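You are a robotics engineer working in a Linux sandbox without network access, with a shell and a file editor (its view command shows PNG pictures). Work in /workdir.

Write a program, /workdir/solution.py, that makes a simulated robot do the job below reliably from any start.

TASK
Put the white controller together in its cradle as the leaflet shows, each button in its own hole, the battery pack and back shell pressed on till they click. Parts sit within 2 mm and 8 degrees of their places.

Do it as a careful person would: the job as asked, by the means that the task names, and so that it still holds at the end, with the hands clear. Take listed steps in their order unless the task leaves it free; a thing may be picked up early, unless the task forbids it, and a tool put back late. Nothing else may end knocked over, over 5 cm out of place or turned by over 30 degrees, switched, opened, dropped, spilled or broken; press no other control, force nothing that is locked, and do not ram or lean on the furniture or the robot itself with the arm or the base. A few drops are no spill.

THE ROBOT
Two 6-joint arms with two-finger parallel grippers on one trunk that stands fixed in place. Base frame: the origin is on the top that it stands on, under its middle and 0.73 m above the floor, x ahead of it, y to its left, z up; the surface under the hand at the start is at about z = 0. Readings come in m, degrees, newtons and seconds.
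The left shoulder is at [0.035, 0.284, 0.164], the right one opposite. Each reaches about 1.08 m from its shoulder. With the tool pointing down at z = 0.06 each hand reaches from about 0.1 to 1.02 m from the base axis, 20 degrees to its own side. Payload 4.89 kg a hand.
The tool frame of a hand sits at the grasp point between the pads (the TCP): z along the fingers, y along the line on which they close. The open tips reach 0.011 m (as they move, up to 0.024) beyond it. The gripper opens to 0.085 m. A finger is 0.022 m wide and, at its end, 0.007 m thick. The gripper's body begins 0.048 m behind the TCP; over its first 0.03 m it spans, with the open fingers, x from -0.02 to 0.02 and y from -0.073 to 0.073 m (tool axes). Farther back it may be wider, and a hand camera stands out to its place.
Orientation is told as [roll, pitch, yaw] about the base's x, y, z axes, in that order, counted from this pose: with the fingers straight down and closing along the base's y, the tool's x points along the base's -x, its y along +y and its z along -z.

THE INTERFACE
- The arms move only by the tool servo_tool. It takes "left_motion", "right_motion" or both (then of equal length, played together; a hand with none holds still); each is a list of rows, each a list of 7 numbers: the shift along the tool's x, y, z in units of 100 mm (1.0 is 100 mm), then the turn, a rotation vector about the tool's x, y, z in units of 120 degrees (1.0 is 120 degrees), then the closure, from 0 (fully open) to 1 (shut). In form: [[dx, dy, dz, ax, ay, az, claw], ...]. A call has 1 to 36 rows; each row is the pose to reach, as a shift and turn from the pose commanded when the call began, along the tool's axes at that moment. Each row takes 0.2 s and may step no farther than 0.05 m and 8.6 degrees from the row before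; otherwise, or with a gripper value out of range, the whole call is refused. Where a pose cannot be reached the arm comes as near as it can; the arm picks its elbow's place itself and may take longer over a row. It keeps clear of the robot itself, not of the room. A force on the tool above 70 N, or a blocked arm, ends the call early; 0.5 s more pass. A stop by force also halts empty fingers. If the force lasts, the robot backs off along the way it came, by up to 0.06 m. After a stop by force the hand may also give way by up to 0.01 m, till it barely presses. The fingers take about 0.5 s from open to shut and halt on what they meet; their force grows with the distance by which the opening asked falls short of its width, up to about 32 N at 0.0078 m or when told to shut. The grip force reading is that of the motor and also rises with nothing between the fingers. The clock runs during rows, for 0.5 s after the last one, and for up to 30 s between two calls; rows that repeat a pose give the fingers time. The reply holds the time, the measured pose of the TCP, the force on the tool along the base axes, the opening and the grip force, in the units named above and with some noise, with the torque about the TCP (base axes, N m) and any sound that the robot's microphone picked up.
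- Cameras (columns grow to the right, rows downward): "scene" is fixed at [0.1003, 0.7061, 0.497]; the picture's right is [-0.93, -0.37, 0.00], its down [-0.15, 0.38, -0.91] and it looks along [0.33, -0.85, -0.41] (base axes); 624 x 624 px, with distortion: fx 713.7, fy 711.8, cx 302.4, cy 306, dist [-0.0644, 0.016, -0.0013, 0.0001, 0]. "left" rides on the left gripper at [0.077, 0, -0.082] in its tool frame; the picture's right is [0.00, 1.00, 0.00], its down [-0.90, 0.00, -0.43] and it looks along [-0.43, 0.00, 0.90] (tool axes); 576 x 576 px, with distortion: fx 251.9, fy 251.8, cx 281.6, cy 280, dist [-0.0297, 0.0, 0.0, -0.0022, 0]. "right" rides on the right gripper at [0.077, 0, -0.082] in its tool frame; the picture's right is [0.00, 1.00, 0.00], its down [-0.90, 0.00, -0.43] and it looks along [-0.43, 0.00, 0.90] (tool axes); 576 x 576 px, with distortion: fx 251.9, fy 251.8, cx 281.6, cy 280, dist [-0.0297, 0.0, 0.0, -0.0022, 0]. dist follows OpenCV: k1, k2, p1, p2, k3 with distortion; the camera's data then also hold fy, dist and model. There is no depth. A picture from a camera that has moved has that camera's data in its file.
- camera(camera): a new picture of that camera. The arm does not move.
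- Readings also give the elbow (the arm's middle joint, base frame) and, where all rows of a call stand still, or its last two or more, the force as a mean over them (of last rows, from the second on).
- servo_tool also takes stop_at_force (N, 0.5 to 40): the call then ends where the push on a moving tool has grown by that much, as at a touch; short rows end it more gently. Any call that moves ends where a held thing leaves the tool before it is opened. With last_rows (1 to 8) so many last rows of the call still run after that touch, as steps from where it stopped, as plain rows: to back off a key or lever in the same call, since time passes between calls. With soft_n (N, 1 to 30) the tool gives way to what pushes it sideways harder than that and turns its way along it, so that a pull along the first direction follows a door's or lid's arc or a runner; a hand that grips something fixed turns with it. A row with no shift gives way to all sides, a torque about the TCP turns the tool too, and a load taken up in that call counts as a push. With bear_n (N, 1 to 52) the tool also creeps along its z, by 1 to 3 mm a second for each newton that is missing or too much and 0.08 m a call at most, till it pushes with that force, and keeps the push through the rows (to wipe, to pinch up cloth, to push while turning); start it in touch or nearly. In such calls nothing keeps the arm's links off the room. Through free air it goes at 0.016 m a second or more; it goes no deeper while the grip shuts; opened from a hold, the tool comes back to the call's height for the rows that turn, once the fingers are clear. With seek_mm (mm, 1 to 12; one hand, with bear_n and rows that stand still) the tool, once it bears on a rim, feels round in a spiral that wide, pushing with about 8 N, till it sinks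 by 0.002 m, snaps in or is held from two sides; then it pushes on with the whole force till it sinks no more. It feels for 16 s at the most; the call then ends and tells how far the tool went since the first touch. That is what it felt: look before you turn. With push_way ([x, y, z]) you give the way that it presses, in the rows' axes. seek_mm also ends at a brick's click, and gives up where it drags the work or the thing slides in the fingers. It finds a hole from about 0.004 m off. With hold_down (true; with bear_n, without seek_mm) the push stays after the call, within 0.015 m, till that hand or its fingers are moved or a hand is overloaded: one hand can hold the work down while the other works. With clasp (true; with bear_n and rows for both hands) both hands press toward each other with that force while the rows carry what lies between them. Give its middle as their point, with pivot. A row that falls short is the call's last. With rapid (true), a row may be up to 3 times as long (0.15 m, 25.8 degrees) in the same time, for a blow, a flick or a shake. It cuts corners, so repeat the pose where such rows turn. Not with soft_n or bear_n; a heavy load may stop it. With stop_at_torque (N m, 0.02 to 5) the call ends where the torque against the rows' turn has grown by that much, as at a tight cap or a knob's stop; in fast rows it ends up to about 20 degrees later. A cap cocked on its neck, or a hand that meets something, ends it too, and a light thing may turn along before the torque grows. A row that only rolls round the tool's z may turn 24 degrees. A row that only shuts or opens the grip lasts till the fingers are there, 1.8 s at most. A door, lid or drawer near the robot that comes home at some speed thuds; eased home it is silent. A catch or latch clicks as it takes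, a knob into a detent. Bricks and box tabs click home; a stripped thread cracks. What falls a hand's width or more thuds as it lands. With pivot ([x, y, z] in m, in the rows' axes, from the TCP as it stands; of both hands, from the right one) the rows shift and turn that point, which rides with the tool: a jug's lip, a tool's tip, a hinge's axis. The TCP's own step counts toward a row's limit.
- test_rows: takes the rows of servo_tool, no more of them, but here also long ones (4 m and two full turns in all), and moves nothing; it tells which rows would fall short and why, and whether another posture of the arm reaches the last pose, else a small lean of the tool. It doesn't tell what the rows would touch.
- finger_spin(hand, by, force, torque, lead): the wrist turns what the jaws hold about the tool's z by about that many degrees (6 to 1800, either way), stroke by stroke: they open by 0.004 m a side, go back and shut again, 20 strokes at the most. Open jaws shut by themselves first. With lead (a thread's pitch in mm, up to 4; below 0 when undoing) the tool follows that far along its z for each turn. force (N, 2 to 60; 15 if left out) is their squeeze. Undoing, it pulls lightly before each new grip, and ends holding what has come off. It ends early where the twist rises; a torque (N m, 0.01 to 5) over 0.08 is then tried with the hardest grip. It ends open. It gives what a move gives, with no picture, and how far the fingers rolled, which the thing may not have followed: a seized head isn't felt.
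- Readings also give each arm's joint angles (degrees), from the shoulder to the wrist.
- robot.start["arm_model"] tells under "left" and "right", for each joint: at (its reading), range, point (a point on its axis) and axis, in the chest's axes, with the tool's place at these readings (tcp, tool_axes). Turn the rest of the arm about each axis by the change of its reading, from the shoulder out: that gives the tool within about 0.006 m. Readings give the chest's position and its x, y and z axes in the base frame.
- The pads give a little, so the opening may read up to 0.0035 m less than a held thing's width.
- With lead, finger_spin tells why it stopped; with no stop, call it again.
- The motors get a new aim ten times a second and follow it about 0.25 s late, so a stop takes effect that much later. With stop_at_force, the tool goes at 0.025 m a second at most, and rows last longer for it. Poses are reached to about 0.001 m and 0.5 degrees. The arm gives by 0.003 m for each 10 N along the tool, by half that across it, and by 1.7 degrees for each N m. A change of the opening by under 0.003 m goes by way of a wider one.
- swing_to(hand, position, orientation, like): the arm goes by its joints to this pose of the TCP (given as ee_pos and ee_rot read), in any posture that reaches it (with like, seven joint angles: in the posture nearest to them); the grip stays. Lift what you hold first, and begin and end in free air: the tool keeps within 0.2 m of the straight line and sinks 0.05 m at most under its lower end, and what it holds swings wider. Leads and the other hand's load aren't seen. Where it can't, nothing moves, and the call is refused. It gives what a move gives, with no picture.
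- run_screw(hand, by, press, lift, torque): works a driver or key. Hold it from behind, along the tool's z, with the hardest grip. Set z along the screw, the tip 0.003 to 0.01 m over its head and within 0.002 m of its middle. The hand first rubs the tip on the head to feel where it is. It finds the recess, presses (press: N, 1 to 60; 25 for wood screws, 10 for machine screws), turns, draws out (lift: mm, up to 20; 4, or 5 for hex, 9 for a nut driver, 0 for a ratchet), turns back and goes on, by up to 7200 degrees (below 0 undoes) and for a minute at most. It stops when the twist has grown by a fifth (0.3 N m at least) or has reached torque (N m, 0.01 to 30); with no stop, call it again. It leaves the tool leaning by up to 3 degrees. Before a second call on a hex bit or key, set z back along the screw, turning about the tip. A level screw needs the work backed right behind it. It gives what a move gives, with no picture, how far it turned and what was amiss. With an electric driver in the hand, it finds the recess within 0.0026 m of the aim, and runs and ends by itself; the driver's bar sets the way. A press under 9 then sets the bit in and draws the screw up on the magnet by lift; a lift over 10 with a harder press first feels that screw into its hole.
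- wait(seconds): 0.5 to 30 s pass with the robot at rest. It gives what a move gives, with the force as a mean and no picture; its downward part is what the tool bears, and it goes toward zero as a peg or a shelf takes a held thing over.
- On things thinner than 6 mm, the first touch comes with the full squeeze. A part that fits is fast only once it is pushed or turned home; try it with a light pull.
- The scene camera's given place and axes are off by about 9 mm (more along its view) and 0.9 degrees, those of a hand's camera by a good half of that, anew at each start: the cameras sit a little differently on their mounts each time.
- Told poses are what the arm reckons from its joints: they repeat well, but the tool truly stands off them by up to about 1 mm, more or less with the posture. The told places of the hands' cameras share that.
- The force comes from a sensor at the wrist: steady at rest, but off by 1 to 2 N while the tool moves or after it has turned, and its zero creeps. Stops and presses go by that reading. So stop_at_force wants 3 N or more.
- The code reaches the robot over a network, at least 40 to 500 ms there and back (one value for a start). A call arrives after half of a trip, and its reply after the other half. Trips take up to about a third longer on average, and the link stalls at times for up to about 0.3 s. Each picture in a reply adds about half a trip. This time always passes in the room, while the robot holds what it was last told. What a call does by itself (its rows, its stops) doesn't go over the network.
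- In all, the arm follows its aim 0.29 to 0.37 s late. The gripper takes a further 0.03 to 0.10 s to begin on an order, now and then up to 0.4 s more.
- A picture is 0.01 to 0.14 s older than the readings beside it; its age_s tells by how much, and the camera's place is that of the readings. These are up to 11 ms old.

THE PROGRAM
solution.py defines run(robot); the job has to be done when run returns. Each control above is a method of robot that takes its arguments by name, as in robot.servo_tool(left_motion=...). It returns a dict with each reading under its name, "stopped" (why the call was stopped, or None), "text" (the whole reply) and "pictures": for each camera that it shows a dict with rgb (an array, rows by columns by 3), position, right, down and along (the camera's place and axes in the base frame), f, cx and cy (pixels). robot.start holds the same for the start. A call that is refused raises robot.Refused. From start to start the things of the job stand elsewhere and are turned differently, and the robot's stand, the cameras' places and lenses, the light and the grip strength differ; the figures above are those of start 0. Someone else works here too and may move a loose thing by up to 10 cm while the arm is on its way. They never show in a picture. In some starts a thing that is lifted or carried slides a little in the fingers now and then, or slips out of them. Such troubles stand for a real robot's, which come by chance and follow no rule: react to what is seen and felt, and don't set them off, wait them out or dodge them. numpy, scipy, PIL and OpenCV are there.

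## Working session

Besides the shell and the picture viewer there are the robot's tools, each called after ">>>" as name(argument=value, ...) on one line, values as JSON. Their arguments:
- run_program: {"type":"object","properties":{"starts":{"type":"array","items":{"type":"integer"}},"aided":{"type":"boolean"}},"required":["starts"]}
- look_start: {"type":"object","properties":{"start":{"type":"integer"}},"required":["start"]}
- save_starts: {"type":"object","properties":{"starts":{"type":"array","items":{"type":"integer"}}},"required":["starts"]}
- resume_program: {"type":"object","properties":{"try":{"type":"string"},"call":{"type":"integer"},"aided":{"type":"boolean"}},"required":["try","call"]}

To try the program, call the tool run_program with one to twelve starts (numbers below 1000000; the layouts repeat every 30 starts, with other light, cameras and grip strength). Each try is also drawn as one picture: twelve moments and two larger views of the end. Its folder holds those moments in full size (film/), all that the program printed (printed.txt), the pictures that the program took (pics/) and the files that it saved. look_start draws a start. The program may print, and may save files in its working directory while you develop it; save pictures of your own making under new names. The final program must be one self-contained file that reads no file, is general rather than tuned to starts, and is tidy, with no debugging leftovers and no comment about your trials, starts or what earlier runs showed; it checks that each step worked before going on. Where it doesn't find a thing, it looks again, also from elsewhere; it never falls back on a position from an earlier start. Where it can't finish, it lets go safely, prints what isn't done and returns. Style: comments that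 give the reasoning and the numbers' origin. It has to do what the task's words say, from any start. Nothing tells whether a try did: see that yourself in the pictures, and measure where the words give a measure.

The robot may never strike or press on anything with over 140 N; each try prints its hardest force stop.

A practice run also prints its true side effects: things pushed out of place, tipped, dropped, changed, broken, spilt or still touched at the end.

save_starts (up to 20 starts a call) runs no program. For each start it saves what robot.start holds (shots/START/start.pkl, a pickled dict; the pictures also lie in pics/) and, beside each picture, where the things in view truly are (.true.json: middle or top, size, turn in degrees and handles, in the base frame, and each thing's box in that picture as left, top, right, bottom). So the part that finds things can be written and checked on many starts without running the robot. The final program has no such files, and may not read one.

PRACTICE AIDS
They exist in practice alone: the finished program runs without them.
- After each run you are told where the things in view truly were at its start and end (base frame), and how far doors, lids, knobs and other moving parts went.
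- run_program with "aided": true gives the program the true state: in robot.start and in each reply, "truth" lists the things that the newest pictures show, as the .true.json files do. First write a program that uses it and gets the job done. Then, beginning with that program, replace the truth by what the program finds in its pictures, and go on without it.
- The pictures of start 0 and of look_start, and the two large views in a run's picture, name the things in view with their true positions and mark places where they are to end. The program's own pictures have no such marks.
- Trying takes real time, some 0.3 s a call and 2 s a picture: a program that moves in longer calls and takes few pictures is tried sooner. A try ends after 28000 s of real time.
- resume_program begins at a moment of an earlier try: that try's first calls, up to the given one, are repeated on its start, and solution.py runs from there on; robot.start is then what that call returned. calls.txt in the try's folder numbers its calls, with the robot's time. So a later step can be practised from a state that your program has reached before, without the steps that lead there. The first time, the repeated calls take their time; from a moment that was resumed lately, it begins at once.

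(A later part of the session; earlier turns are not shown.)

```bash
cd /workdir && cat src/m9_job.py
```

```text
# ------------------------------------------------------------------------ the job

class Job:
    SETBACKS, MOVES = 12, 20  # a part is given up after so many of either
    TIME = 4000.0  # seconds; four times what the job takes

    def __init__(self, robot):
        self.rig = Rig(robot)
        self.space = self.rig.space
        self.bench = Bench(self.rig)
        self.planner = Planner(self.rig)
        self.in_doubt = False  # whether the shell has to be looked over before the next part is taken

    def take(self, part, stance):
        rig, arm, kind = self.rig, stance.arm, part.kind
        trace_plan(stance)
        part.moves += 1
        part.tried.append((arm, stance.tool))
        if not rig.travel(arm, rig.above(arm, stance.tool, stance.opening), stance.opening, [stance.tool]):
            raise Setback(f"there is no free way to the {kind.name}")
        # It may have been moved meanwhile. The arms may also disagree by a few mm, so each setback allows one more.
        matcher = Matcher(kind, [self.bench.snap(arm)], self.space.screens(part))
        fit = matcher.refine(part.pose, (5, 4, 3, 2), np.diag([0.1, 0.1, 1e4, 1e4, 1e4, 1e4]))
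        moved = fit.pose[:2, 3] - part.pose[:2, 3]
        trace('recheck', 'score %.2f agree %.2f' % (fit.score, matcher.agreement(fit.pose)), moved)
        if matcher.agreement(fit.pose) < 0.1 or fit.score < 0.35 or norm(moved) > 2.5 + part.setbacks:
            raise Setback(f"the {kind.name} no longer lies as it did")
        short = rig.lower(arm, shift(*moved) @ stance.tool)
        if short > 2.5:
            raise Setback(f"the fingers met something {short:.0f} mm before the {kind.name}")
        rig.fingers(arm, 0)
        trace('shut', arm.gap, stance.width, arm.force)
        if abs((gap := arm.gap) - stance.width) > 2.5:
            rig.fingers(arm, stance.opening)
            raise Setback(f"the fingers shut to {gap:.0f} mm, not on the {kind.name}'s {stance.width:.0f}")
        miss = point_of(inv(arm.pose), kind.middle(fit.pose)) - point_of(inv(stance.tool), part.middle)
        in_hand = shift(miss[0], 0, miss[2]) @ inv(stance.tool) @ part.pose  # the pads centre it
        if (way_out := self.planner.way_out(part, arm, arm.pose @ in_hand)) is not None:
            trace('WAY OUT', way_out[:3, 3])
            if rig.slide(arm, way_out @ arm.pose, 3.0, stop_at_force=8.0)["stopped"]:
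                rig.fingers(arm, stance.opening)
                raise Setback(f"the {kind.name} does not come out from under the shell or the board")
        part.in_hand, part.pose, part.seat, arm.load = in_hand, None, None, part
        rig.rise(arm)

    def deliver(self, arm, due):
        """Puts the held part in its seat if the grip allows it and it is seen well, or else on the work board."""
        rig, part = self.rig, arm.load
        for sites in self.planner.sites(part, arm.pose @ part.in_hand, self.space.relief(), due):
            stance, site = self.planner.best_put(arm, sites)
            for _ in range(3):
                if not stance.arm or not rig.travel(arm, rig.above(arm, stance.tool), then=[stance.tool]):
                    trace('no put', site and site.seat, stance.cost)
                    break
                if not self.bench.measure_held(arm) and site.seat is not None:
                    break
                stance, _ = self.planner.best_put(arm, [site])
                if stance.arm and angle_between(stance.tool, arm.pose) < 12:
                    return self.put(stance, site)
                trace('no put after measuring', stance.cost)
        raise Setback(f"there is no way to put the {part.kind.name} down")

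    def put(self, stance, site):
        rig, arm, part = self.rig, stance.arm, stance.arm.load
        pose = site.poses[angle_between(site.poses, stance.tool @ part.in_hand).argmin()]
        rig.slide(arm, rig.above(arm, stance.tool))
        if site.seat is None:
            rig.lower(arm, stance.tool)
        else:
            self.insert(arm, stance.tool, pose)
        part.in_hand, part.pose, arm.load = None, pose, None
        rig.fingers(arm, stance.opening)
        rig.rise(arm)
        if site.seat is not None:
            rig.slide(arm, shift(z=15) @ arm.pose, opening=OPEN)
            views = [self.bench.snap(each) for each in (arm, arm.other)]
            gauged = [view for view in views if self.bench.gauge(view)]
            self.bench.check(part, gauged or views)
            # A step is looked over before the next one covers it.
            goes_on = any(part.kind in step and other.kind in step for step in STEPS for other in self.due())
            self.in_doubt |= not (gauged and goes_on)

    def insert(self, arm, goal, seat):
        """Lowers the held part into its guides. After a setback it is aimed a little aside, each time another way."""
        rig, part, kind = self.rig, arm.load, arm.load.kind
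        aside = point_of(turn("z", 137 * part.setbacks), (0.7 * (part.setbacks > 1), 0, kind.entry + 2))
        over = shift(*aside) @ seat @ inv(part.in_hand)
        rig.lower(arm, over, 0.0)
        rig.trim(arm, over)
        for _ in range(3):  # at a stop the hand gives way along the lead-in, so it goes on from there
            start = arm.pose[2, 3] - goal[2, 3]
            short = rig.lower(arm, shift(z=-start) @ arm.pose, kind.entry + 1, 9.0)
            if short < 1.2 or short > start - 0.3:
                break
        height = (arm.pose @ part.in_hand)[2, 3] - seat[2, 3]
        if short > 1.2 and height > kind.drop and not part.clicked:
            raise Setback(f"the {kind.name} stopped {height:.1f} mm above its seat")

    def touch(self, spot, force):
        """Lowers the nearer hand's shut fingers to a spot, or till they push with a force; gives that arm or None."""
        rig, tool = self.rig, shift(*spot) @ TOOL_DOWN @ shift(z=-tip_reach(0))
        for arm in sorted(rig.arms, key=lambda arm: norm(arm.pose[:3, 3] - spot)):
            if rig.travel(arm, rig.above(arm, tool, 0), 0, [tool]):
                rig.lower(arm, tool, 4.0, force)
                return arm
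        return None

    def press(self, part):
        """Presses on a part with the shut fingers, on one spot after another, till it clicks; False if it doesn't."""
        for force, spot in product((12, 30), part.kind.presses):
            if arm := self.touch(point_of(part.pose, spot), 4.0):
                self.rig.run(arm, [arm.pose] * 6, bear_n=force)
                trace('press', spot, force, arm.force, part.clicked)
                self.rig.rise(arm)
            if part.clicked:
                part.found(part.kind.seats[0])
                return True
        return False

    def nudge(self, part, stance, motion):
        """Draws a part along by its top. The arm gives, so aiming 1.5 mm too deep presses with about 4 N."""
        rig, arm = self.rig, stance.arm
        self.in_doubt = True
        part.drawn.append((part.middle, unit(point_of(motion, part.middle) - part.middle)))
        trace('NUDGE', part.kind.name, arm.side, difference(motion @ part.pose, part.pose), 'lean %.0f' % arccos(-stance.tool[2, 2]))
        if rig.travel(arm, rig.above(arm, stance.tool, 0), 0, [stance.tool]):
            rig.lower(arm, stance.tool, force=3.0)
            start = shift(z=-1.5) @ arm.pose
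            rig.run(arm, [start, *line(start, motion @ start, 2.0, 2.0), motion @ start], stop_at_force=10.0)
            trace('nudged', arm.force, difference(arm.pose, motion @ start))
            rig.rise(arm)

    def review(self):
        """Looks the shell over. If a push on one corner has tipped it in its cradle, the high corner is pushed back."""
        shell, view = self.bench.find_shell()
        rim = placed(shell, prism(OUTLINE, [RIM]))
        x, y, z = rim[rim[:, 2].argmax()]
        trace('=== review: rim %.1f to %.1f' % (rim[:, 2].min() - RIM, z - RIM))
        if z - max(RIM, rim[:, 2].min()) > 2.5:
            self.touch((x, y, RIM), 10.0)
            raise Setback("the front shell has tipped in its cradle")
        self.in_doubt = False
        self.bench.review(shell, view)

    def due(self):
        """The parts that are left of the first step that is not finished."""
        left = [[part for part in self.bench.parts if part.kind in step and not part.done] for step in STEPS]
        return next(filter(None, left), [])

    def advance(self, part):
        """One move towards having a part in its seat: its own, or that of a part that is in the way."""
        self.bench.measure(part)
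        seat = part.kind.seats[0]
        in_guides = norm((part.pose - seat)[:2, 3]) < 1.8 and part.kind.apart(part.pose, seat)[1] < 8
        if part.done or (in_guides and self.press(part)):
            return
        # Where neither it nor a neighbour can be taken with room to spare, grazing grips take turns with nudges.
        choices = [(each, False) for each in (part, *self.planner.neighbours(part))]
        if part.moves % 3 < 2:
            choices.append((part, True))
        for chosen, grazing in choices:
            if chosen is not part:
                self.bench.measure(chosen)
            if stance := self.planner.plan(chosen, chosen in self.due(), grazing):
                self.take(chosen, stance)
                return self.deliver(stance.arm, chosen in self.due())
        part.moves += 1
        if not (plan := self.planner.nudge(part)):
            raise Setback(f"there is no room to take the {part.kind.name}")
        self.nudge(part, *plan)

    def regain(self):
        """Brings both hands into free air and notes what has left them; gives the arm that holds a part, if any."""
        for arm in self.rig.arms:
            if arm.load is not None and arm.gap < 3:
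                part, arm.load = arm.load, None
                pose = arm.pose @ part.in_hand
                part.lose(part.kind.middle(pose))
                if part.kind.large:  # it is flat, and lands about as it fell
                    part.pose = shift(z=-self.space.relief().room(pose[None], part.kind.skin, -4.0)[0]) @ pose
                self.rig.fingers(arm, 10)
            self.rig.rise(arm)
        return next((arm for arm in self.rig.arms if arm.load), None)

    def assemble(self):
        try:
            self.bench.take_bearings()
        except Setback:
            self.bench.take_bearings()
        while due := self.due():
            # What has fallen, or lies askew in the shell, comes first. A part that gives trouble waits for the others.
            urgent = [part for part in self.bench.parts if part.fallen or part.astray]
            part = min(urgent + due, key=lambda part: (not part.fallen, part.setbacks // 2))
            doubted = self.in_doubt
            try:
                if holder := self.regain():
                    part = holder.load
                    self.deliver(holder, part in due and part.setbacks % 4 != 3)
                elif part.fallen:  # it may hide other parts
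                    trace('=== seek', part.kind.name)
                    self.bench.measure(part)
                elif self.in_doubt and not self.bench.shell_hidden:
                    self.review()
                else:
                    trace('=== advance', part.kind.name)
                    self.advance(part)
                if part.moves > self.MOVES:
                    raise Setback(f"the {part.kind.name} does not stay in its seat")
            except Setback as setback:
                trace('!!! SETBACK', setback)
                print(f"Setback: {setback}.")
                self.in_doubt |= not doubted
                part.setbacks += 1
                if part.setbacks > self.SETBACKS:
                    raise
            if self.rig.time > self.TIME and self.due():
                raise Setback("it takes too long")

    def withdraw(self):
        """Sets down what is still held, and takes both hands clear."""
        rig = self.rig
        for arm in rig.arms:
            if arm.load is not None:
                arm.load = None
                rig.lower(arm, shift(z=tip_reach(arm.gap) - arm.pose[2, 3]) @ arm.pose, force=3.0)
                rig.fingers(arm, arm.gap + 6)
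            rig.rise(arm)
            rig.slide(arm, shift(z=20) @ arm.pose)
        for arm in rig.arms:
            rig.go(arm, arm.rests()[0], OPEN)


def run(robot):
    job = Job(robot)
    for stage in (job.assemble, job.withdraw):
        try:
            stage()
        except Setback as setback:
            print(f"Stopped: {setback}.")
    left = [part.kind.name for part in job.bench.parts if not part.done]
    print("Not in place: " + ", ".join(left) if left else "The controller is put together.")
```

```bash
cd /workdir && cat dev/st.py dev/wo.py dev/build.sh dev/sm.sh dev/lg.sh; cat src/x_trace.py; ls runs | tail -12; cat runs/031*113*/printed.txt; tail -40 runs/031*113*/calls.txt
```

```text
# rebuild the program's state from a run's views.pkl
import os; os.environ['OMP_NUM_THREADS']='1'
import pickle, sys, time, cv2, numpy as np
from vw import records
from sol import *
import sol
np.set_printoptions(suppress=True,linewidth=200,precision=2)
class Fake:
    class Refused(Exception): pass
    def __init__(s,start): s.start=start; s.calls=[]; s.t=0
    def servo_tool(s,**k):
        r=dict(s.start); r['stopped']=None; r['text']=''
        for a in s.arms:
            rows=k.get(a.side+'_motion'); T=a.told; gap=a.gap
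            if rows:
                P=[T@twist(np.array(x[:6])*(100,100,100,120,120,120)) for x in rows]; s.calls.append((a,[inv(a.frame)@p for p in [T]+P])); T=P[-1]; s.t+=.2*len(rows)+.8
                if a.load is None: gap=85*(1-rows[-1][6])
            r[a.side+'_ee_pos']=T[:3,3]/1000; r[a.side+'_ee_rot']=Rotation.from_matrix((T@TOOL_DOWN)[:3,:3]).as_euler('xyz',degrees=True); r[a.side+'_finger_gap']=gap/1000
        return r
    def test_rows(s,**k): return dict(text='')
def picture(r):
    p=dict(r['pic']); p['rgb']=cv2.imdecode(p['rgb'],1); return p
def state(run,r,job=None):
    if job is None:
        f=Fake(pickle.load(open(f'/workdir/runs/{run}/start.pkl','rb'))); job=Job(f); f.arms=job.rig.arms
    for a in job.rig.arms:
        a.frame,a.mount,a.white=r['cal'][a.side]; a.told,a.gap=(r['told'],r['gap']) if a.side==r['side'] else (r['other'],r['ogap'])
        k=r['loads'][a.side]; a.load=None if k is None else job.bench.parts[k]
    for p,(pose,ih,seat) in zip(job.bench.parts,r['parts']): p.pose,p.in_hand,p.seat=pose,ih,seat
    if r['leaflet'] is not None and (job.space.leaflet is None or not np.allclose(job.space.leaflet,r['leaflet'])): job.space.furnish(r['leaflet'])
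    return job
def view_of(job,r):
    state(None,r,job); a=job.rig.arms[r['side']=='right']; v=View(a,picture(r)); v.r=r
    if job.space.leaflet is not None: v.backdrop=backdrop(v,job.space)
    return v
def truth(r,name):
    F=inv(r['cal']['left'][0]); return [(point_of(F,np.array(t['centre'])*1000),t.get('tilt'),t['yaw']) for t in r['truth'] if t['name']==name]
from st import *
run='021_start49'; R=records(run); job=state(run,R[30]); rng=np.random.default_rng(0)
for p in job.bench.parts: p.pose=None; p.in_hand=None; p.seat=None
for a in job.rig.arms: a.load=None
n=0
while n<24:
    p=job.bench.parts[rng.choice([0,4,6,7,9,12,12,12,12,11,13])]; k=p.kind
    tilt,side=[(0,0),*k.rests][rng.integers(len(k.rests)+1)]
    T=k.all_round(tilt,side,10); T=T[rng.integers(len(T))]@shift(*-k.solid.middle)
    T=shift(*rng.uniform((-130,-150),(110,150)),BOARD_TOP-placed(T,k.solid.corners)[:,2].min())@T
    P=placed(T,k.skin)
    if min(s.distance(P).min() for s in (HOLDERS,SHELL_FLOOR,SHELL_WALLS))<0.3 or not over_shell(P).any(): continue
    p.pose=T; p.last_seen=p.middle; n+=1
    st=job.planner.plan(p,True) or job.planner.plan(p,True,True)
    if st:
        a=st.arm; told,gap=a.told,a.gap; a.told=a.frame@st.tool; a.gap=st.width; t=time.time()
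        w=job.planner.way_out(p,a,T); print(k.name,p.middle,tilt,'under %.2f'%over_shell(P).mean(),None if w is None else w[:3,3],'%.2f'%(time.time()-t)); a.told,a.gap=told,gap
    else:
        g=job.planner.nudge(p); print(k.name,p.middle,tilt,'under %.2f'%over_shell(P).mean(),'no grip; nudge',g and g[1][:3,3])
    p.pose=None
#!/bin/bash
# build.sh        -> dev/sol.py (no traces)   build.sh dev -> solution.py with traces   build.sh final -> solution.py clean
cd /workdir/src; cat m[0-9]*.py | grep -vE '^\s*trace(_[a-z]+)?\(' > /workdir/dev/sol.py
cat m[0-9]*.py x_trace.py > /workdir/dev/solt.py
[ "$1" = dev ] && cp /workdir/dev/solt.py /workdir/solution.py
[ "$1" = final ] && cp /workdir/dev/sol.py /workdir/solution.py
exit 0
#!/bin/bash
# sm.sh 015 : setbacks and the sequence of advances of each start of a run
for d in /workdir/runs/$1_start*; do [ -f $d/log.txt ] || continue; echo "## $(basename $d)"; awk '/=== advance/{t=$1+0; printf "%s%d ", substr($(NF-1),1,4),t} /SETBACK|SLID|Error|PEAK/{if(c[substr($0,12,45)]++<2){s=$0; sub(/\/ *[0-9]+ /," ",s); printf "\n   %s\n", substr(s,1,130)}} / press /{printf "[press] "} END{print ""}' $d/log.txt | grep -v '^ *$'; done
#!/bin/bash
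# lg.sh run [from-time] [to-time]
grep -E '^ *[0-9]+/ *[0-9]+ |Error|File|Setback' /workdir/runs/$1/log.txt | grep -vE '  pic|calib|identified' | awk -F/ -v a=${2:-0} -v b=${3:-99999} '($1+0>=a && $1+0<=b) || $0 !~ /^ *[0-9]+\//' | cut -c1-${W:-170} | sed 's/stopped in row \([0-9]*\) ([a-z]* hand): the force on the tool changed by as much as was asked; the c\?/force r\1/; s/  */ /g'


import pickle, time, traceback
np.set_printoptions(suppress=True, linewidth=200, precision=2)
_T = dict(t=0, truth=None, n=0, t0=time.time())
def trace(*a):
    with open('log.txt', 'a') as f: print('%4.0f/%4.0f' % (_T['t'], time.time() - _T['t0']), *[('%.2f' % x if isinstance(x, float) else np.array(x) if isinstance(x, (list, tuple)) else x) for x in a], file=f)
def trace_reply(arm, r):
    _T['t'] = r.get('time_s', 0)
    if r['stopped']: trace('  stopped', arm.side, r['stopped'][:90], arm.force)
    for l in r['text'].split('\n'):
        if any(w in l for w in ('heard', 'leant', 'hardest', 'left the', 'out of reach')): trace('  HEARD', l)
def trace_view(v, bench):
    p = dict(_T['pic']); p['rgb'] = cv2.imencode('.png', p['rgb'])[1]; a = v.arm
    with open('views.pkl', 'ab') as f:
        pickle.dump(dict(n=_T['n'], side=a.side, pic=p, told=a.told, gap=a.gap, other=a.other.told, ogap=a.other.gap, truth=_T['truth'], leaflet=bench.space.leaflet,
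                         cal={b.side: (b.frame, b.mount, b.white) for b in (a, a.other)}, parts=[(q.pose, q.in_hand, q.seat) for q in bench.parts],
                         loads={b.side: b.load and bench.parts.index(b.load) for b in (a, a.other)}), f)
    trace('  pic', _T['n'], a.side); _T['n'] += 1
def trace_part(text, kind, pose, bench):
    m = kind.middle(pose); F = inv(bench.rig.arms[0].frame); more = ''
    ts = [t for t in _T['truth'] or [] if t['name'] == kind.name]
    if ts:
        t = min(ts, key=lambda t: norm(point_of(F, np.array(t['centre']) * 1000) - m))
        more = 'TRUE err %s tilt %s yaw %s' % ((m - point_of(F, np.array(t['centre']) * 1000)).round(1), t.get('tilt', 0), t['yaw'])
    trace(text, kind.name, m.round(1), 'tilt %.0f yaw %.0f' % (arccos(pose[2, 2]), np.degrees(np.arctan2(-pose[1, 1], -pose[0, 1]))), more)
def trace_plan(*a):
    if len(a) > 1: a[0].why = a; return
    take, put, cost, site = a[0].why
    trace('plan', take.arm.side, 'w %.0f' % take.width, 'costs %.1f %.1f %.1f' % (take.cost, put.cost, cost), 'open %.0f %.0f' % (take.opening, put.opening), 'lean %.0f %.0f' % (arccos(-take.tool[2, 2]), arccos(-put.tool[2, 2])), 'seat', site.seat)
class _Spy:
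    def __init__(s, r): s._r = r
    def __getattr__(s, k): return getattr(s._r, k)
    def camera(s, camera):
        r = s._r.camera(camera=camera); _T['truth'] = r.get('truth'); _T['pic'] = r['pictures'][camera]; return r
    def test_rows(s, **k):
        r = s._r.test_rows(**k)
        if 'fall short' in r['text']: trace('  test_rows:', list(k), r['text'][:300].replace('\n', ' '))
        return r
_SKIP = {}
_run = run
_DROP = 0
def _drop_test(robot):
    # dev only: every part is let fall once near its seat, to exercise the recovery
    job = Job(_Spy(robot)); rig, b = job.rig, job.bench; Job.SETBACKS = 5; Job.MOVES = 8; Job.TIME = 2300
    rng = np.random.default_rng(int(robot.start['left_ee_pos'][0] * 1e4) + _DROP); dropped = set(); held = b.measure_held; out = []
    def measure_held(arm):
        p = arm.load
        if p not in dropped and over_shell(p.kind.middle(arm.pose @ p.in_hand) * 0.9):
            dropped.add(p); d = np.zeros(3)
            if rng.random() < 0.6: d = unit((p.last_seen - arm.pose[:3, 3]) * (1, 1, 0)) * rng.uniform(3, 30)
            rig.slide(arm, rig.above(arm, shift(*d) @ arm.pose)); trace('TEST DROP', p.kind.name, d)
            rig.fingers(arm, arm.gap + 5); rig.fingers(arm, 0)
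        return held(arm)
    b.measure_held = measure_held
    class Gone(Part):
        done = True; astray = False
    b.take_bearings(); b.take_bearings = lambda: None
    while True:
        try: job.assemble(); break
        except Setback as e:
            bad = [p for p in b.parts if p.setbacks > Job.SETBACKS and not isinstance(p, Gone)]
            trace('!!! GIVEN UP', e); print('given up:', e)
            if not bad: break
            bad[0].__class__ = Gone; bad[0].fallen = False
            if any(a.load for a in rig.arms): job.withdraw()
    job.withdraw(); print([p.kind.name for p in b.parts if not p.done])
def run(robot):
    pickle.dump({k: v for k, v in robot.start.items() if k != 'pictures'}, open('start.pkl', 'wb'))
    Job.TIME = 1700
    try:
        skip = _SKIP.get(tuple(round(v, 4) for v in robot.start['left_ee_pos'][:2]))
        if skip:
            job = Job(_Spy(robot)); todo = [k for st in STEPS[skip[0]:skip[1]] for k in st]
            STEPS[:] = STEPS[skip[0]:skip[1]]; Job.SETBACKS = 4
            try: job.assemble()
            finally: job.withdraw()
        elif _DROP: _drop_test(robot)
        else: _run(_Spy(robot))
    except Exception: trace(traceback.format_exc()); print(traceback.format_exc()[-300:])
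    import resource; trace('END PEAK MB', resource.getrusage(0).ru_maxrss // 1024, 'cpu', round(time.process_time()))
030_start100
030_start102
030_start103
030_start104
030_start105
030_start108
030_start99
031_start109
031_start110
031_start111
031_start112
031_start113
Setback: the fingers shut to 0 mm, not on the purple button's 12.
Setback: the purple button is not where it was seen.
Setback: the right arm ended 49 mm short: stopped in row 10 (right hand): the arm was blocked (arm near the robot's body); the commanded pose is now the measured one.
Setback: there is no free way to the purple button.
Setback: the fingers met something 33 mm before the purple button.
Setback: there is no free way to the purple button.
Setback: there is no free way to the purple button.
Setback: there is no free way to the purple button.
Setback: there is no free way to the purple button.
Setback: there is no free way to the purple button.
Setback: there is no free way to the purple button.
Setback: there is no free way to the purple button.
Setback: there is no free way to the purple button.
Stopped: there is no free way to the purple button.
Not in place: purple button, thumb stick, thumb stick, cross pad, shoulder key, shoulder key, rumble motor, rumble motor, circuit board, battery pack, back shell
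429 789.1 s test_rows
430 789.2 s test_rows
431 792.5 s servo_tool
432 795.1 s servo_tool
433 795.2 s test_rows
434 795.5 s test_rows
435 795.6 s test_rows
436 797.8 s servo_tool
437 798.0 s test_rows
438 798.1 s test_rows
439 798.2 s test_rows
440 801.9 s servo_tool
441 802.1 s camera
442 804.4 s servo_tool
443 804.5 s camera
444 808.1 s servo_tool
445 808.2 s camera
446 808.8 s test_rows
447 814.3 s servo_tool
448 817.3 s servo_tool
449 817.4 s camera
450 819.2 s test_rows
451 824.8 s servo_tool
452 828.3 s servo_tool
453 828.5 s test_rows
454 828.6 s test_rows
455 828.7 s test_rows
456 832.0 s servo_tool
457 834.6 s servo_tool
458 834.7 s test_rows
459 834.9 s test_rows
460 835.0 s test_rows
461 837.3 s servo_tool
462 837.4 s test_rows
463 837.5 s test_rows
464 837.7 s test_rows
465 838.9 s servo_tool
466 840.1 s servo_tool
467 843.5 s servo_tool
468 846.3 s servo_tool
```

```bash
cd /workdir && cat src/m7_bench.py
```

```text
# --------------------------------------------------------------- what lies where

class Part:
    def __init__(self, kind):
        self.kind = kind
        self.pose = None  # None while it is in a hand or has to be looked for
        self.in_hand = None  # its pose in the tool frame
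        self.seat = None  # the number of the seat that it was seen to sit in
        self.last_seen = None
        self.clicked = False
        self.fallen = False  # whether it was lost in handling and has not been measured since
        self.moves = self.setbacks = 0
        self.tried = []  # (arm, tool pose) with which it was taken before
        self.drawn = []  # (place, way) of the nudges that it was given

    @property
    def middle(self):
        return self.kind.middle(self.pose)

    @property
    def done(self):
        return self.clicked if self.kind.presses else self.seat is not None

    @property
    def astray(self):
        """Whether it lies in the shell but in no seat."""
        return self.seat is None and self.pose is not None and over_shell(self.middle)

    def found(self, pose):
        """Notes a measured pose, and its seat if it is in one."""
        if self.kind is RUMBLE_MOTOR:  # it is round, so whichever side is up counts as its top
            pose = pose @ twist(np.r_[0, 0, 0, np.degrees(np.arctan2(-pose[2, 1], pose[2, 2])), 0, 0], MOTOR.middle)
        misses = [self.kind.apart(pose, seat) for seat in self.kind.seats]
        self.pose, self.last_seen, self.fallen = pose, self.kind.middle(pose), False
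        self.clicked &= min(misses)[0] < 4
        # The task's 2 mm and 8 degrees, less what pictures may err.
        self.seat = next((k for k, (distance, angle) in enumerate(misses)
                          if self.clicked or (distance < 1.6 and angle < 6)), None)
        trace('JUDGE', self.kind.name, self.seat, min(misses))

    def lose(self, place):
        self.pose = self.in_hand = self.seat = None
        self.last_seen, self.fallen = place, self.moves > 0


class Bench:
    """Keeps track of the parts, by looking."""

    # Large and gaudy parts are told first; those that could be taken for one another compete.
    RIVALS = [[BACK_SHELL], [CIRCUIT_BOARD], [SHOULDER_KEY], BUTTONS,
              [BATTERY_PACK, RUMBLE_MOTOR, CROSS_PAD, THUMB_STICK]]
    SHELL = (-10, 0, 40)  # its middle
    # Where the left camera is aimed, to see the work board and what is round it, and then the rest of the bench.
    NEAR = [(130, 90), (130, 300), (-70, 300), (-100, 110)]
    FAR = [(-130, 30), (-170, 200), (-80, 420), (100, 440), (250, 330), (170, 180), (0, 170), (0, 20)]

    def __init__(self, rig):
        self.rig, self.space = rig, rig.space
        self.parts = self.space.parts = [Part(kind) for step in STEPS for kind in step for _ in kind.seats]
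        self.barren = []  # (kind, place) where a close look found no such part

    def missing(self, kind):
        return [part for part in self.parts if part.kind is kind and part.pose is None and part.in_hand is None]

    def snap(self, arm):
        view = View(arm, self.rig.ask("camera", camera=arm.side)["pictures"][arm.side])
        trace_view(view, self)
        if self.space.leaflet is not None:
            view.backdrop = backdrop(view, self.space)
        return view

    def gauge(self, view, slack=1.0):
        """Places a view's camera by the shell's edges, which takes out the arm's own error; False if they don't fit."""
        held = [(arm.load.kind.solid, arm.pose @ arm.load.in_hand, 3.0) for arm in self.rig.arms if arm.load]
        share, _ = gauge(view, slack, held + [(solid, T, 1.0) for solid, T in self.space.bodies()])
        trace('gauged', view.arm.side, share, point_of(view.pose @ inv(inv(view.arm.frame) @ view.told @ view.arm.mount), (0, 0, 45)) - (0, 0, 45))
        if share < 0.6:
            view.reckon()
        return share >= 0.6

    def look(self, arms, targets, distance, slant, views=(), screens=()):
        """A picture of some points, from another side than the given views."""
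        arm = self.rig.aim(arms, targets, distance, slant, [view.eye for view in views], screens)
        if arm is None:
            raise Setback("no camera can be brought to look at ({:.0f}, {:.0f})".format(*np.ravel(targets)))
        return self.snap(arm)

    def take_bearings(self):
        """Finds the shell, calibrates both cameras on it, and finds the leaflet and the parts."""
        rig = self.rig
        for arm in rig.arms:
            rig.slide(arm, shift(z=max(0, 340 - arm.pose[2, 3])) @ arm.pose, 40)  # above the 265 mm leaflet
            arm.frame, arm.mount = np.eye(4), CAMERA_MOUNT
        self.space.furnish(None)
        for aside, lean in ((210, 10), (150, 20), (280, 20), (210, 0)):
            for arm in rig.arms:
                rig.travel(arm, arm.mirror @ shift(300, -aside, 340) @ arm.mirror @ turn("y", lean) @ TOOL_DOWN)
                rig.slide(arm, shift(z=-70) @ arm.pose, 40)
            first = [self.snap(arm) for arm in rig.arms]
            share, frame = max(map(spot_shell, first), key=lambda found: found[0])
            if share > 0.62:  # 0.8 of the edges fit on the shell, 0.4 on anything else
                break
        else:
            raise Setback("the front shell is not to be seen")
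        for view in first:
            view.arm.frame = frame
            view.reckon()
            view.arm.white = white_of([view])
        self.space.furnish(find_leaflet(first) @ shift(-12))  # nearer, by what the uncalibrated cameras may err
        for arm in rig.arms:
            views, sightings = [], []
            for slant in (10, 58, 58, 58, 35, 45, 20):
                views.append(self.look([arm], self.SHELL, 145, slant, views))
                share, information = gauge(views[-1], 24.0)
                if share > 0.7:
                    sightings.append((views[-1], information))
                    calibrate(arm, sightings)
                    trace('calib', arm.side, share, arm.frame[:3, 3])
                    if len(sightings) >= 4:
                        break
            else:
                raise Setback(f"the {arm.side} camera could not be calibrated on the shell")
            arm.white = white_of([view for view, _ in sightings])
        views = self.sweep(self.NEAR) + [view.renewed() for view in first]
        self.space.furnish(find_leaflet(views))
        for view in views:
            view.backdrop = backdrop(view, self.space)
        self.identify(views)

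    def survey(self, arms, places, slant=12, distance=245):
        """Wide pictures of those of the places that a camera gets to."""
        views = []
        for place in places:
            with suppress(Setback):
                views.append(self.look(arms, (*place, 10), distance, slant))
        return views

    def sweep(self, places, slant=12):
        return [view for arm in self.rig.arms[::-1]
                for view in self.survey([arm], np.multiply(places, (1, -arm.mirror[1, 1])), slant)]

    def identify(self, views, on_others=False):
        """Gives the missing parts their poses, as far as these views show them beside, or else on, the known parts."""
        chart = Chart(views, self.space.relief() if on_others else self.space.fixed)
        feet = [point_of(inv(arm.frame) @ arm.mirror, at) for arm in self.rig.arms for at in ((0, 0, 0), arm.shoulder)]
        for kinds in self.RIVALS:
            relief, found = self.space.relief(), []
            for kind in filter(self.missing, kinds):
                free = (relief.under(chart.points) > self.space.fixed.under(chart.points)) == on_others
                free &= chart.points[..., 0] > feet[0][0]  # behind the robot's feet the table ends
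                barren = [(place, 15) for each, place in self.barren if each is kind]
                for place, radius in [*zip(feet, (75, 82) * 2), *barren]:
                    free &= norm((chart.points - place)[..., :2], axis=-1) > radius
                if not any(part.moves for part in self.missing(kind)):  # the shell is empty at first
                    free &= ~over_shell(chart.points)
                known = [part.pose for part in self.parts if part.kind is kind and part.pose is not None]
                for place in islice(chart.spots(kind, free, known), 2 * len(self.missing(kind)) + 2):
                    matcher = Matcher(kind, chart.best_views(place), self.space.screens())
                    fit = matcher.lying(place, 8 + kind.solid.radius / 5, relief)[0]
                    found.append((fit.score * matcher.agreement(fit.pose) ** 0.5, kind, fit.pose))
            for merit, kind, pose in sorted(found, key=lambda each: -each[0]):
                taken = any(solid.distance(point_of(inv(T), kind.middle(pose))) < 2 for solid, T in self.space.bodies())
                if merit > (0.42 if on_others else 0.3) and not taken and self.missing(kind):
                    self.missing(kind)[0].pose = pose
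                    trace_part('identified %.2f' % merit, kind, pose, self)

    def search(self, part):
        """Looks for a missing part: round where it was last seen, then all over the bench, then from other sides."""
        def around(offsets, distance):
            return self.survey(self.rig.arms, part.last_seen[:2] + offsets, distance=distance)

        rounds = [lambda: self.sweep(self.NEAR), lambda: self.sweep(self.FAR),
                  lambda: self.sweep(self.NEAR + self.FAR, slant=40)]
        if part.last_seen is not None:
            rounds = [lambda: around([(0, 0)], 175), lambda: around([(70, 0), (-50, 70), (-50, -70)], 245), *rounds]
        for pictures in rounds:
            if views := pictures():
                self.identify(views)
                self.identify(views, on_others=True)
            if part.pose is not None:
                return
        self.barren.clear()
        raise Setback(f"the {part.kind.name} is nowhere to be seen")

    def measure(self, part):
        """Finds a part's pose exactly, with close pictures until one way of lying clearly fits best."""
        if part.pose is None:
            self.search(part)
        kind, views, screens, relief = part.kind, [], self.space.screens(part), self.space.relief(part)
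        targets = placed(part.pose, kind.solid.middle + np.ptp(kind.solid.corners, axis=0) * spread(*[(0.3, 2)] * 3))
        reach = 8 + kind.solid.radius / (3 if part.fallen else 8)
        # The cross pad's arms show only from low down, under its disc.
        for slant in (62, 62, 62, 30) if kind is CROSS_PAD else (45, 45, 20, 55):
            views.append(self.look(self.rig.arms, targets, 75 + kind.solid.radius, slant, views, screens))
            if norm(part.middle[:2]) < 110:
                self.gauge(views[-1])
            if len(views) > 1:
                matcher = Matcher(kind, views, screens)
                best, *others = fits = matcher.lying(part.middle, reach, relief, [part.pose])
                if best.score < 0.65:
                    fits += matcher.lying(part.middle, reach, relief, [best.pose], thorough=True)
                    best, *others = best_first(fits)
                rival = max([fit.score for fit in others if kind.apart(fit.pose, best.pose)[1] > 12], default=0)
                agreement = Matcher(kind, views[-1:], screens).agreement(best.pose)
                trace_part('measured %d score %.2f rival %.2f agree %.2f' % (len(views), best.score, rival, agreement), kind, best.pose, self)
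                if agreement < 0.1 or best.score > max(0.55, rival + 0.04):
                    break
        twin = any(solid is kind.solid and kind.apart(T, best.pose)[0] < 6 for solid, T in self.space.bodies([part]))
        if agreement < kind.least_agreement or best.score < 0.4 or twin:
            self.barren.append((kind, part.middle))
            part.lose(part.middle)
            raise Setback(f"the {kind.name} is not where it was seen")
        part.found(best.pose)

    def measure_held(self, arm):
        """Measures the part in a hand with that hand's camera and the other's; False if it cannot be made out."""
        part, kind = arm.load, arm.load.kind
        low = placed(arm.pose @ part.in_hand, kind.solid.middle * (1, 1, 0.5) + spread((3, 2), (3, 2), 0))
        self.rig.aim([arm.other], low, 130 + kind.solid.radius / 2, 58, [point_of(arm.pose, arm.mount[:3, 3])],
                     [(arm.hand.in_sight, arm.pose, 1.5)], beside=True)
        guess, views = arm.pose @ part.in_hand, [self.snap(arm), self.snap(arm.other)]
        if norm(guess[:2, 3]) < 90 and not any([self.gauge(view) or self.gauge(view, 4.0) for view in views]):
            return False
        matcher = Matcher(kind, views)
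        # Between the pads a part can only slide along them and swivel.
        axes = np.kron(np.eye(2), arm.pose[:3, :3])
        play = np.array([5.0, 1.0, 5.0, 0.5, 10.0, 10.0 if kind is CROSS_PAD else 0.5])
        stiffness = axes @ np.diag(play ** -2) @ axes.T
        slid = matcher.shuffle(guess, spread((6, 9), 0, (6, 9), 0, (24, 9), 0) @ axes.T)
        fits = [matcher.refine(T, (4, 3, 2.5, 2, 2), stiffness) for T in (guess, slid)]
        fits[0].score += 0.04  # mostly it has not slid
        if kind is CROSS_PAD:
            fits += [matcher.refine(T, (4, 3, 2.5, 2), stiffness) for T in kind.twins_of(best_first(fits)[0].pose)]
        fits = best_first(fits)
        trace('held', kind.name, [round(f.score, 2) for f in fits], 'doubt %.2f' % fits[0].doubt, 'moved', difference(fits[0].pose @ shift(*kind.solid.middle), guess @ shift(*kind.solid.middle)) @ axes, 'gap %.1f' % arm.gap)
        trace_part('held', kind, fits[0].pose, self)
        if fits[0].score < 0.45:
            return False
        part.in_hand = inv(arm.pose) @ kind.unspun(fits[0].pose, guess)
        # One camera alone can tell that a part has not slid, but not how far it has.
        return fits[0].doubt < 0.6 or kind.apart(fits[0].pose, guess)[0] < 2.5

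    def check(self, part, views):
        """Notes whether a part that should be in a seat is there in these views."""
        kind = part.kind
        matcher = Matcher(kind, views, self.space.screens(part))
        fit = matcher.seated(min(kind.seats, key=lambda seat: kind.apart(part.pose, seat)))[0]
        trace_part('check score %.2f doubt %.2f agree %.2f' % (fit.score, fit.doubt, matcher.agreement(fit.pose)), kind, fit.pose, self)
        part.seat = None
        if fit.score > 0.45 and matcher.agreement(fit.pose) > kind.least_agreement:
            part.found(fit.pose)

    @property
    def shell_hidden(self):
        """Whether the back shell lies on the front shell, whose edges cannot be told from its own."""
        return any(solid is BACK and norm(T[:2, 3]) < 100 for solid, T in self.space.bodies())

    def find_shell(self):
        """The pose that the loose shell has now, and a view of it."""
        view = self.look(self.rig.arms, self.SHELL, 150, 30)
        camera = view.pose
        if self.gauge(view, 24.0):
            return camera @ inv(view.pose), view
        wide = self.look(self.rig.arms, self.SHELL, 280, 5)
        share, frame = spot_shell(wide)
        if share > 0.62:
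            return inv(wide.arm.frame) @ frame, view
        raise Setback("the front shell is not to be seen in its cradle")

    def follow(self, shell):
        """Moves the work frame to the shell. That has play in its cradle, so the board is placed by its own edges."""
        space = self.space
        for arm in self.rig.arms:
            arm.frame = arm.frame @ shell
        space.furnish(inv(shell) @ space.leaflet, space.board)
        matcher = Matcher(WORK_BOARD, self.sweep(self.NEAR[1:3]), space.screens()[1:])
        fit = matcher.refine(space.board, (24, 16, 10, 6, 4, 3), np.diag([0.01, 0.01, 1e6, 1e7, 1e7, 0.1]))
        trace('SHELL MOVED', difference(shell, np.eye(4)), 'board', fit.score, difference(fit.pose, np.eye(4)))
        if fit.score > 0.4:
            for part in self.parts:
                if part.pose is not None and not over_shell(part.middle):
                    on_board = space.over_board(part.middle[None]).any()
                    part.pose = (fit.pose @ inv(space.board) if on_board else inv(shell)) @ part.pose
            space.furnish(space.leaflet, fit.pose)

    def review(self, shell, first):
        """Follows the shell if it has moved, and looks whether what is seated and in sight still is."""
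        if norm(difference(flattened(shell, RIM), np.eye(4))) > 2.0:  # more than the arm errs
            self.follow(flattened(shell, RIM))
            _, first = self.find_shell()
        views = [first, self.look(self.rig.arms, self.SHELL, 150, 30, [first])]
        self.gauge(views[1], 4.0)
        for part in self.parts:
            if part.seat is not None and not part.clicked and not self.space.covered(part):
                points = placed(part.pose, part.kind.skin)
                if all(view.shows(points, self.space.screens(part)).mean() > 0.15 for view in views):
                    self.check(part, views)
```

```bash
cd /workdir && dev/build.sh dev && md5sum solution.py
```

```text
7e6101dce72773c501b9821350ee06d1  solution.py
```

>>> run_program(starts=[113], aided=true)

```text
start 113: the program ran to its end; ended at 994 s after 548 calls; force stops 0; side effects: none; picture: runs/032_start113/film.png
truly, at the start (base frame, m): orange button middle [0.458, 0.202, 0.006], turned -87.0 degrees; teal button middle [0.328, 0.282, 0.023], turned 139.0 degrees; purple button middle [0.133, 0.294, 0.009], turned 179.0 degrees; pink button middle [0.254, 0.187, 0.023], turned 82.0 degrees; thumb stick middle [0.126, 0.234, 0.014], turned 148.0 degrees; thumb stick middle [0.121, 0.07, 0.014], turned 162.0 degrees; cross pad middle [0.188, 0.322, 0.023], turned -156.0 degrees; rumble motor middle [0.429, 0.133, 0.023], turned 131.0 degrees; rumble motor middle [0.384, 0.325, 0.023], turned -157.0 degrees; shoulder key middle [0.125, 0.14, 0.006], turned 120.0 degrees; shoulder key middle [0.214, -0.063, 0.02], turned 31.0 degrees; circuit board middle [0.397, 0.035, 0.029], turned -90.0 degrees; battery pack middle [0.376, -0.064, 0.019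], turned -15.0 degrees; back shell middle [0.344, -0.238, 0.026], turned 81.0 degrees; controller leaflet middle [0.58, 0.035, 0.133], turned -90.0 degrees; front shell middle [0.266, 0.035, 0.041], turned -90.0 degrees
truly, at the end (base frame, m): shoulder key middle [0.325, -0.012, 0.039], turned -88.0 degrees; back shell middle [0.266, 0.035, 0.058], turned -90.0 degrees; front shell middle [0.266, 0.035, 0.041], turned -89.0 degrees; green work board middle [0.305, 0.035, 0.019], turned -90.0 degrees; controller leaflet middle [0.58, 0.035, 0.133], turned -90.0 degrees
Setback: the teal button is not where it was seen.
The controller is put together.
```

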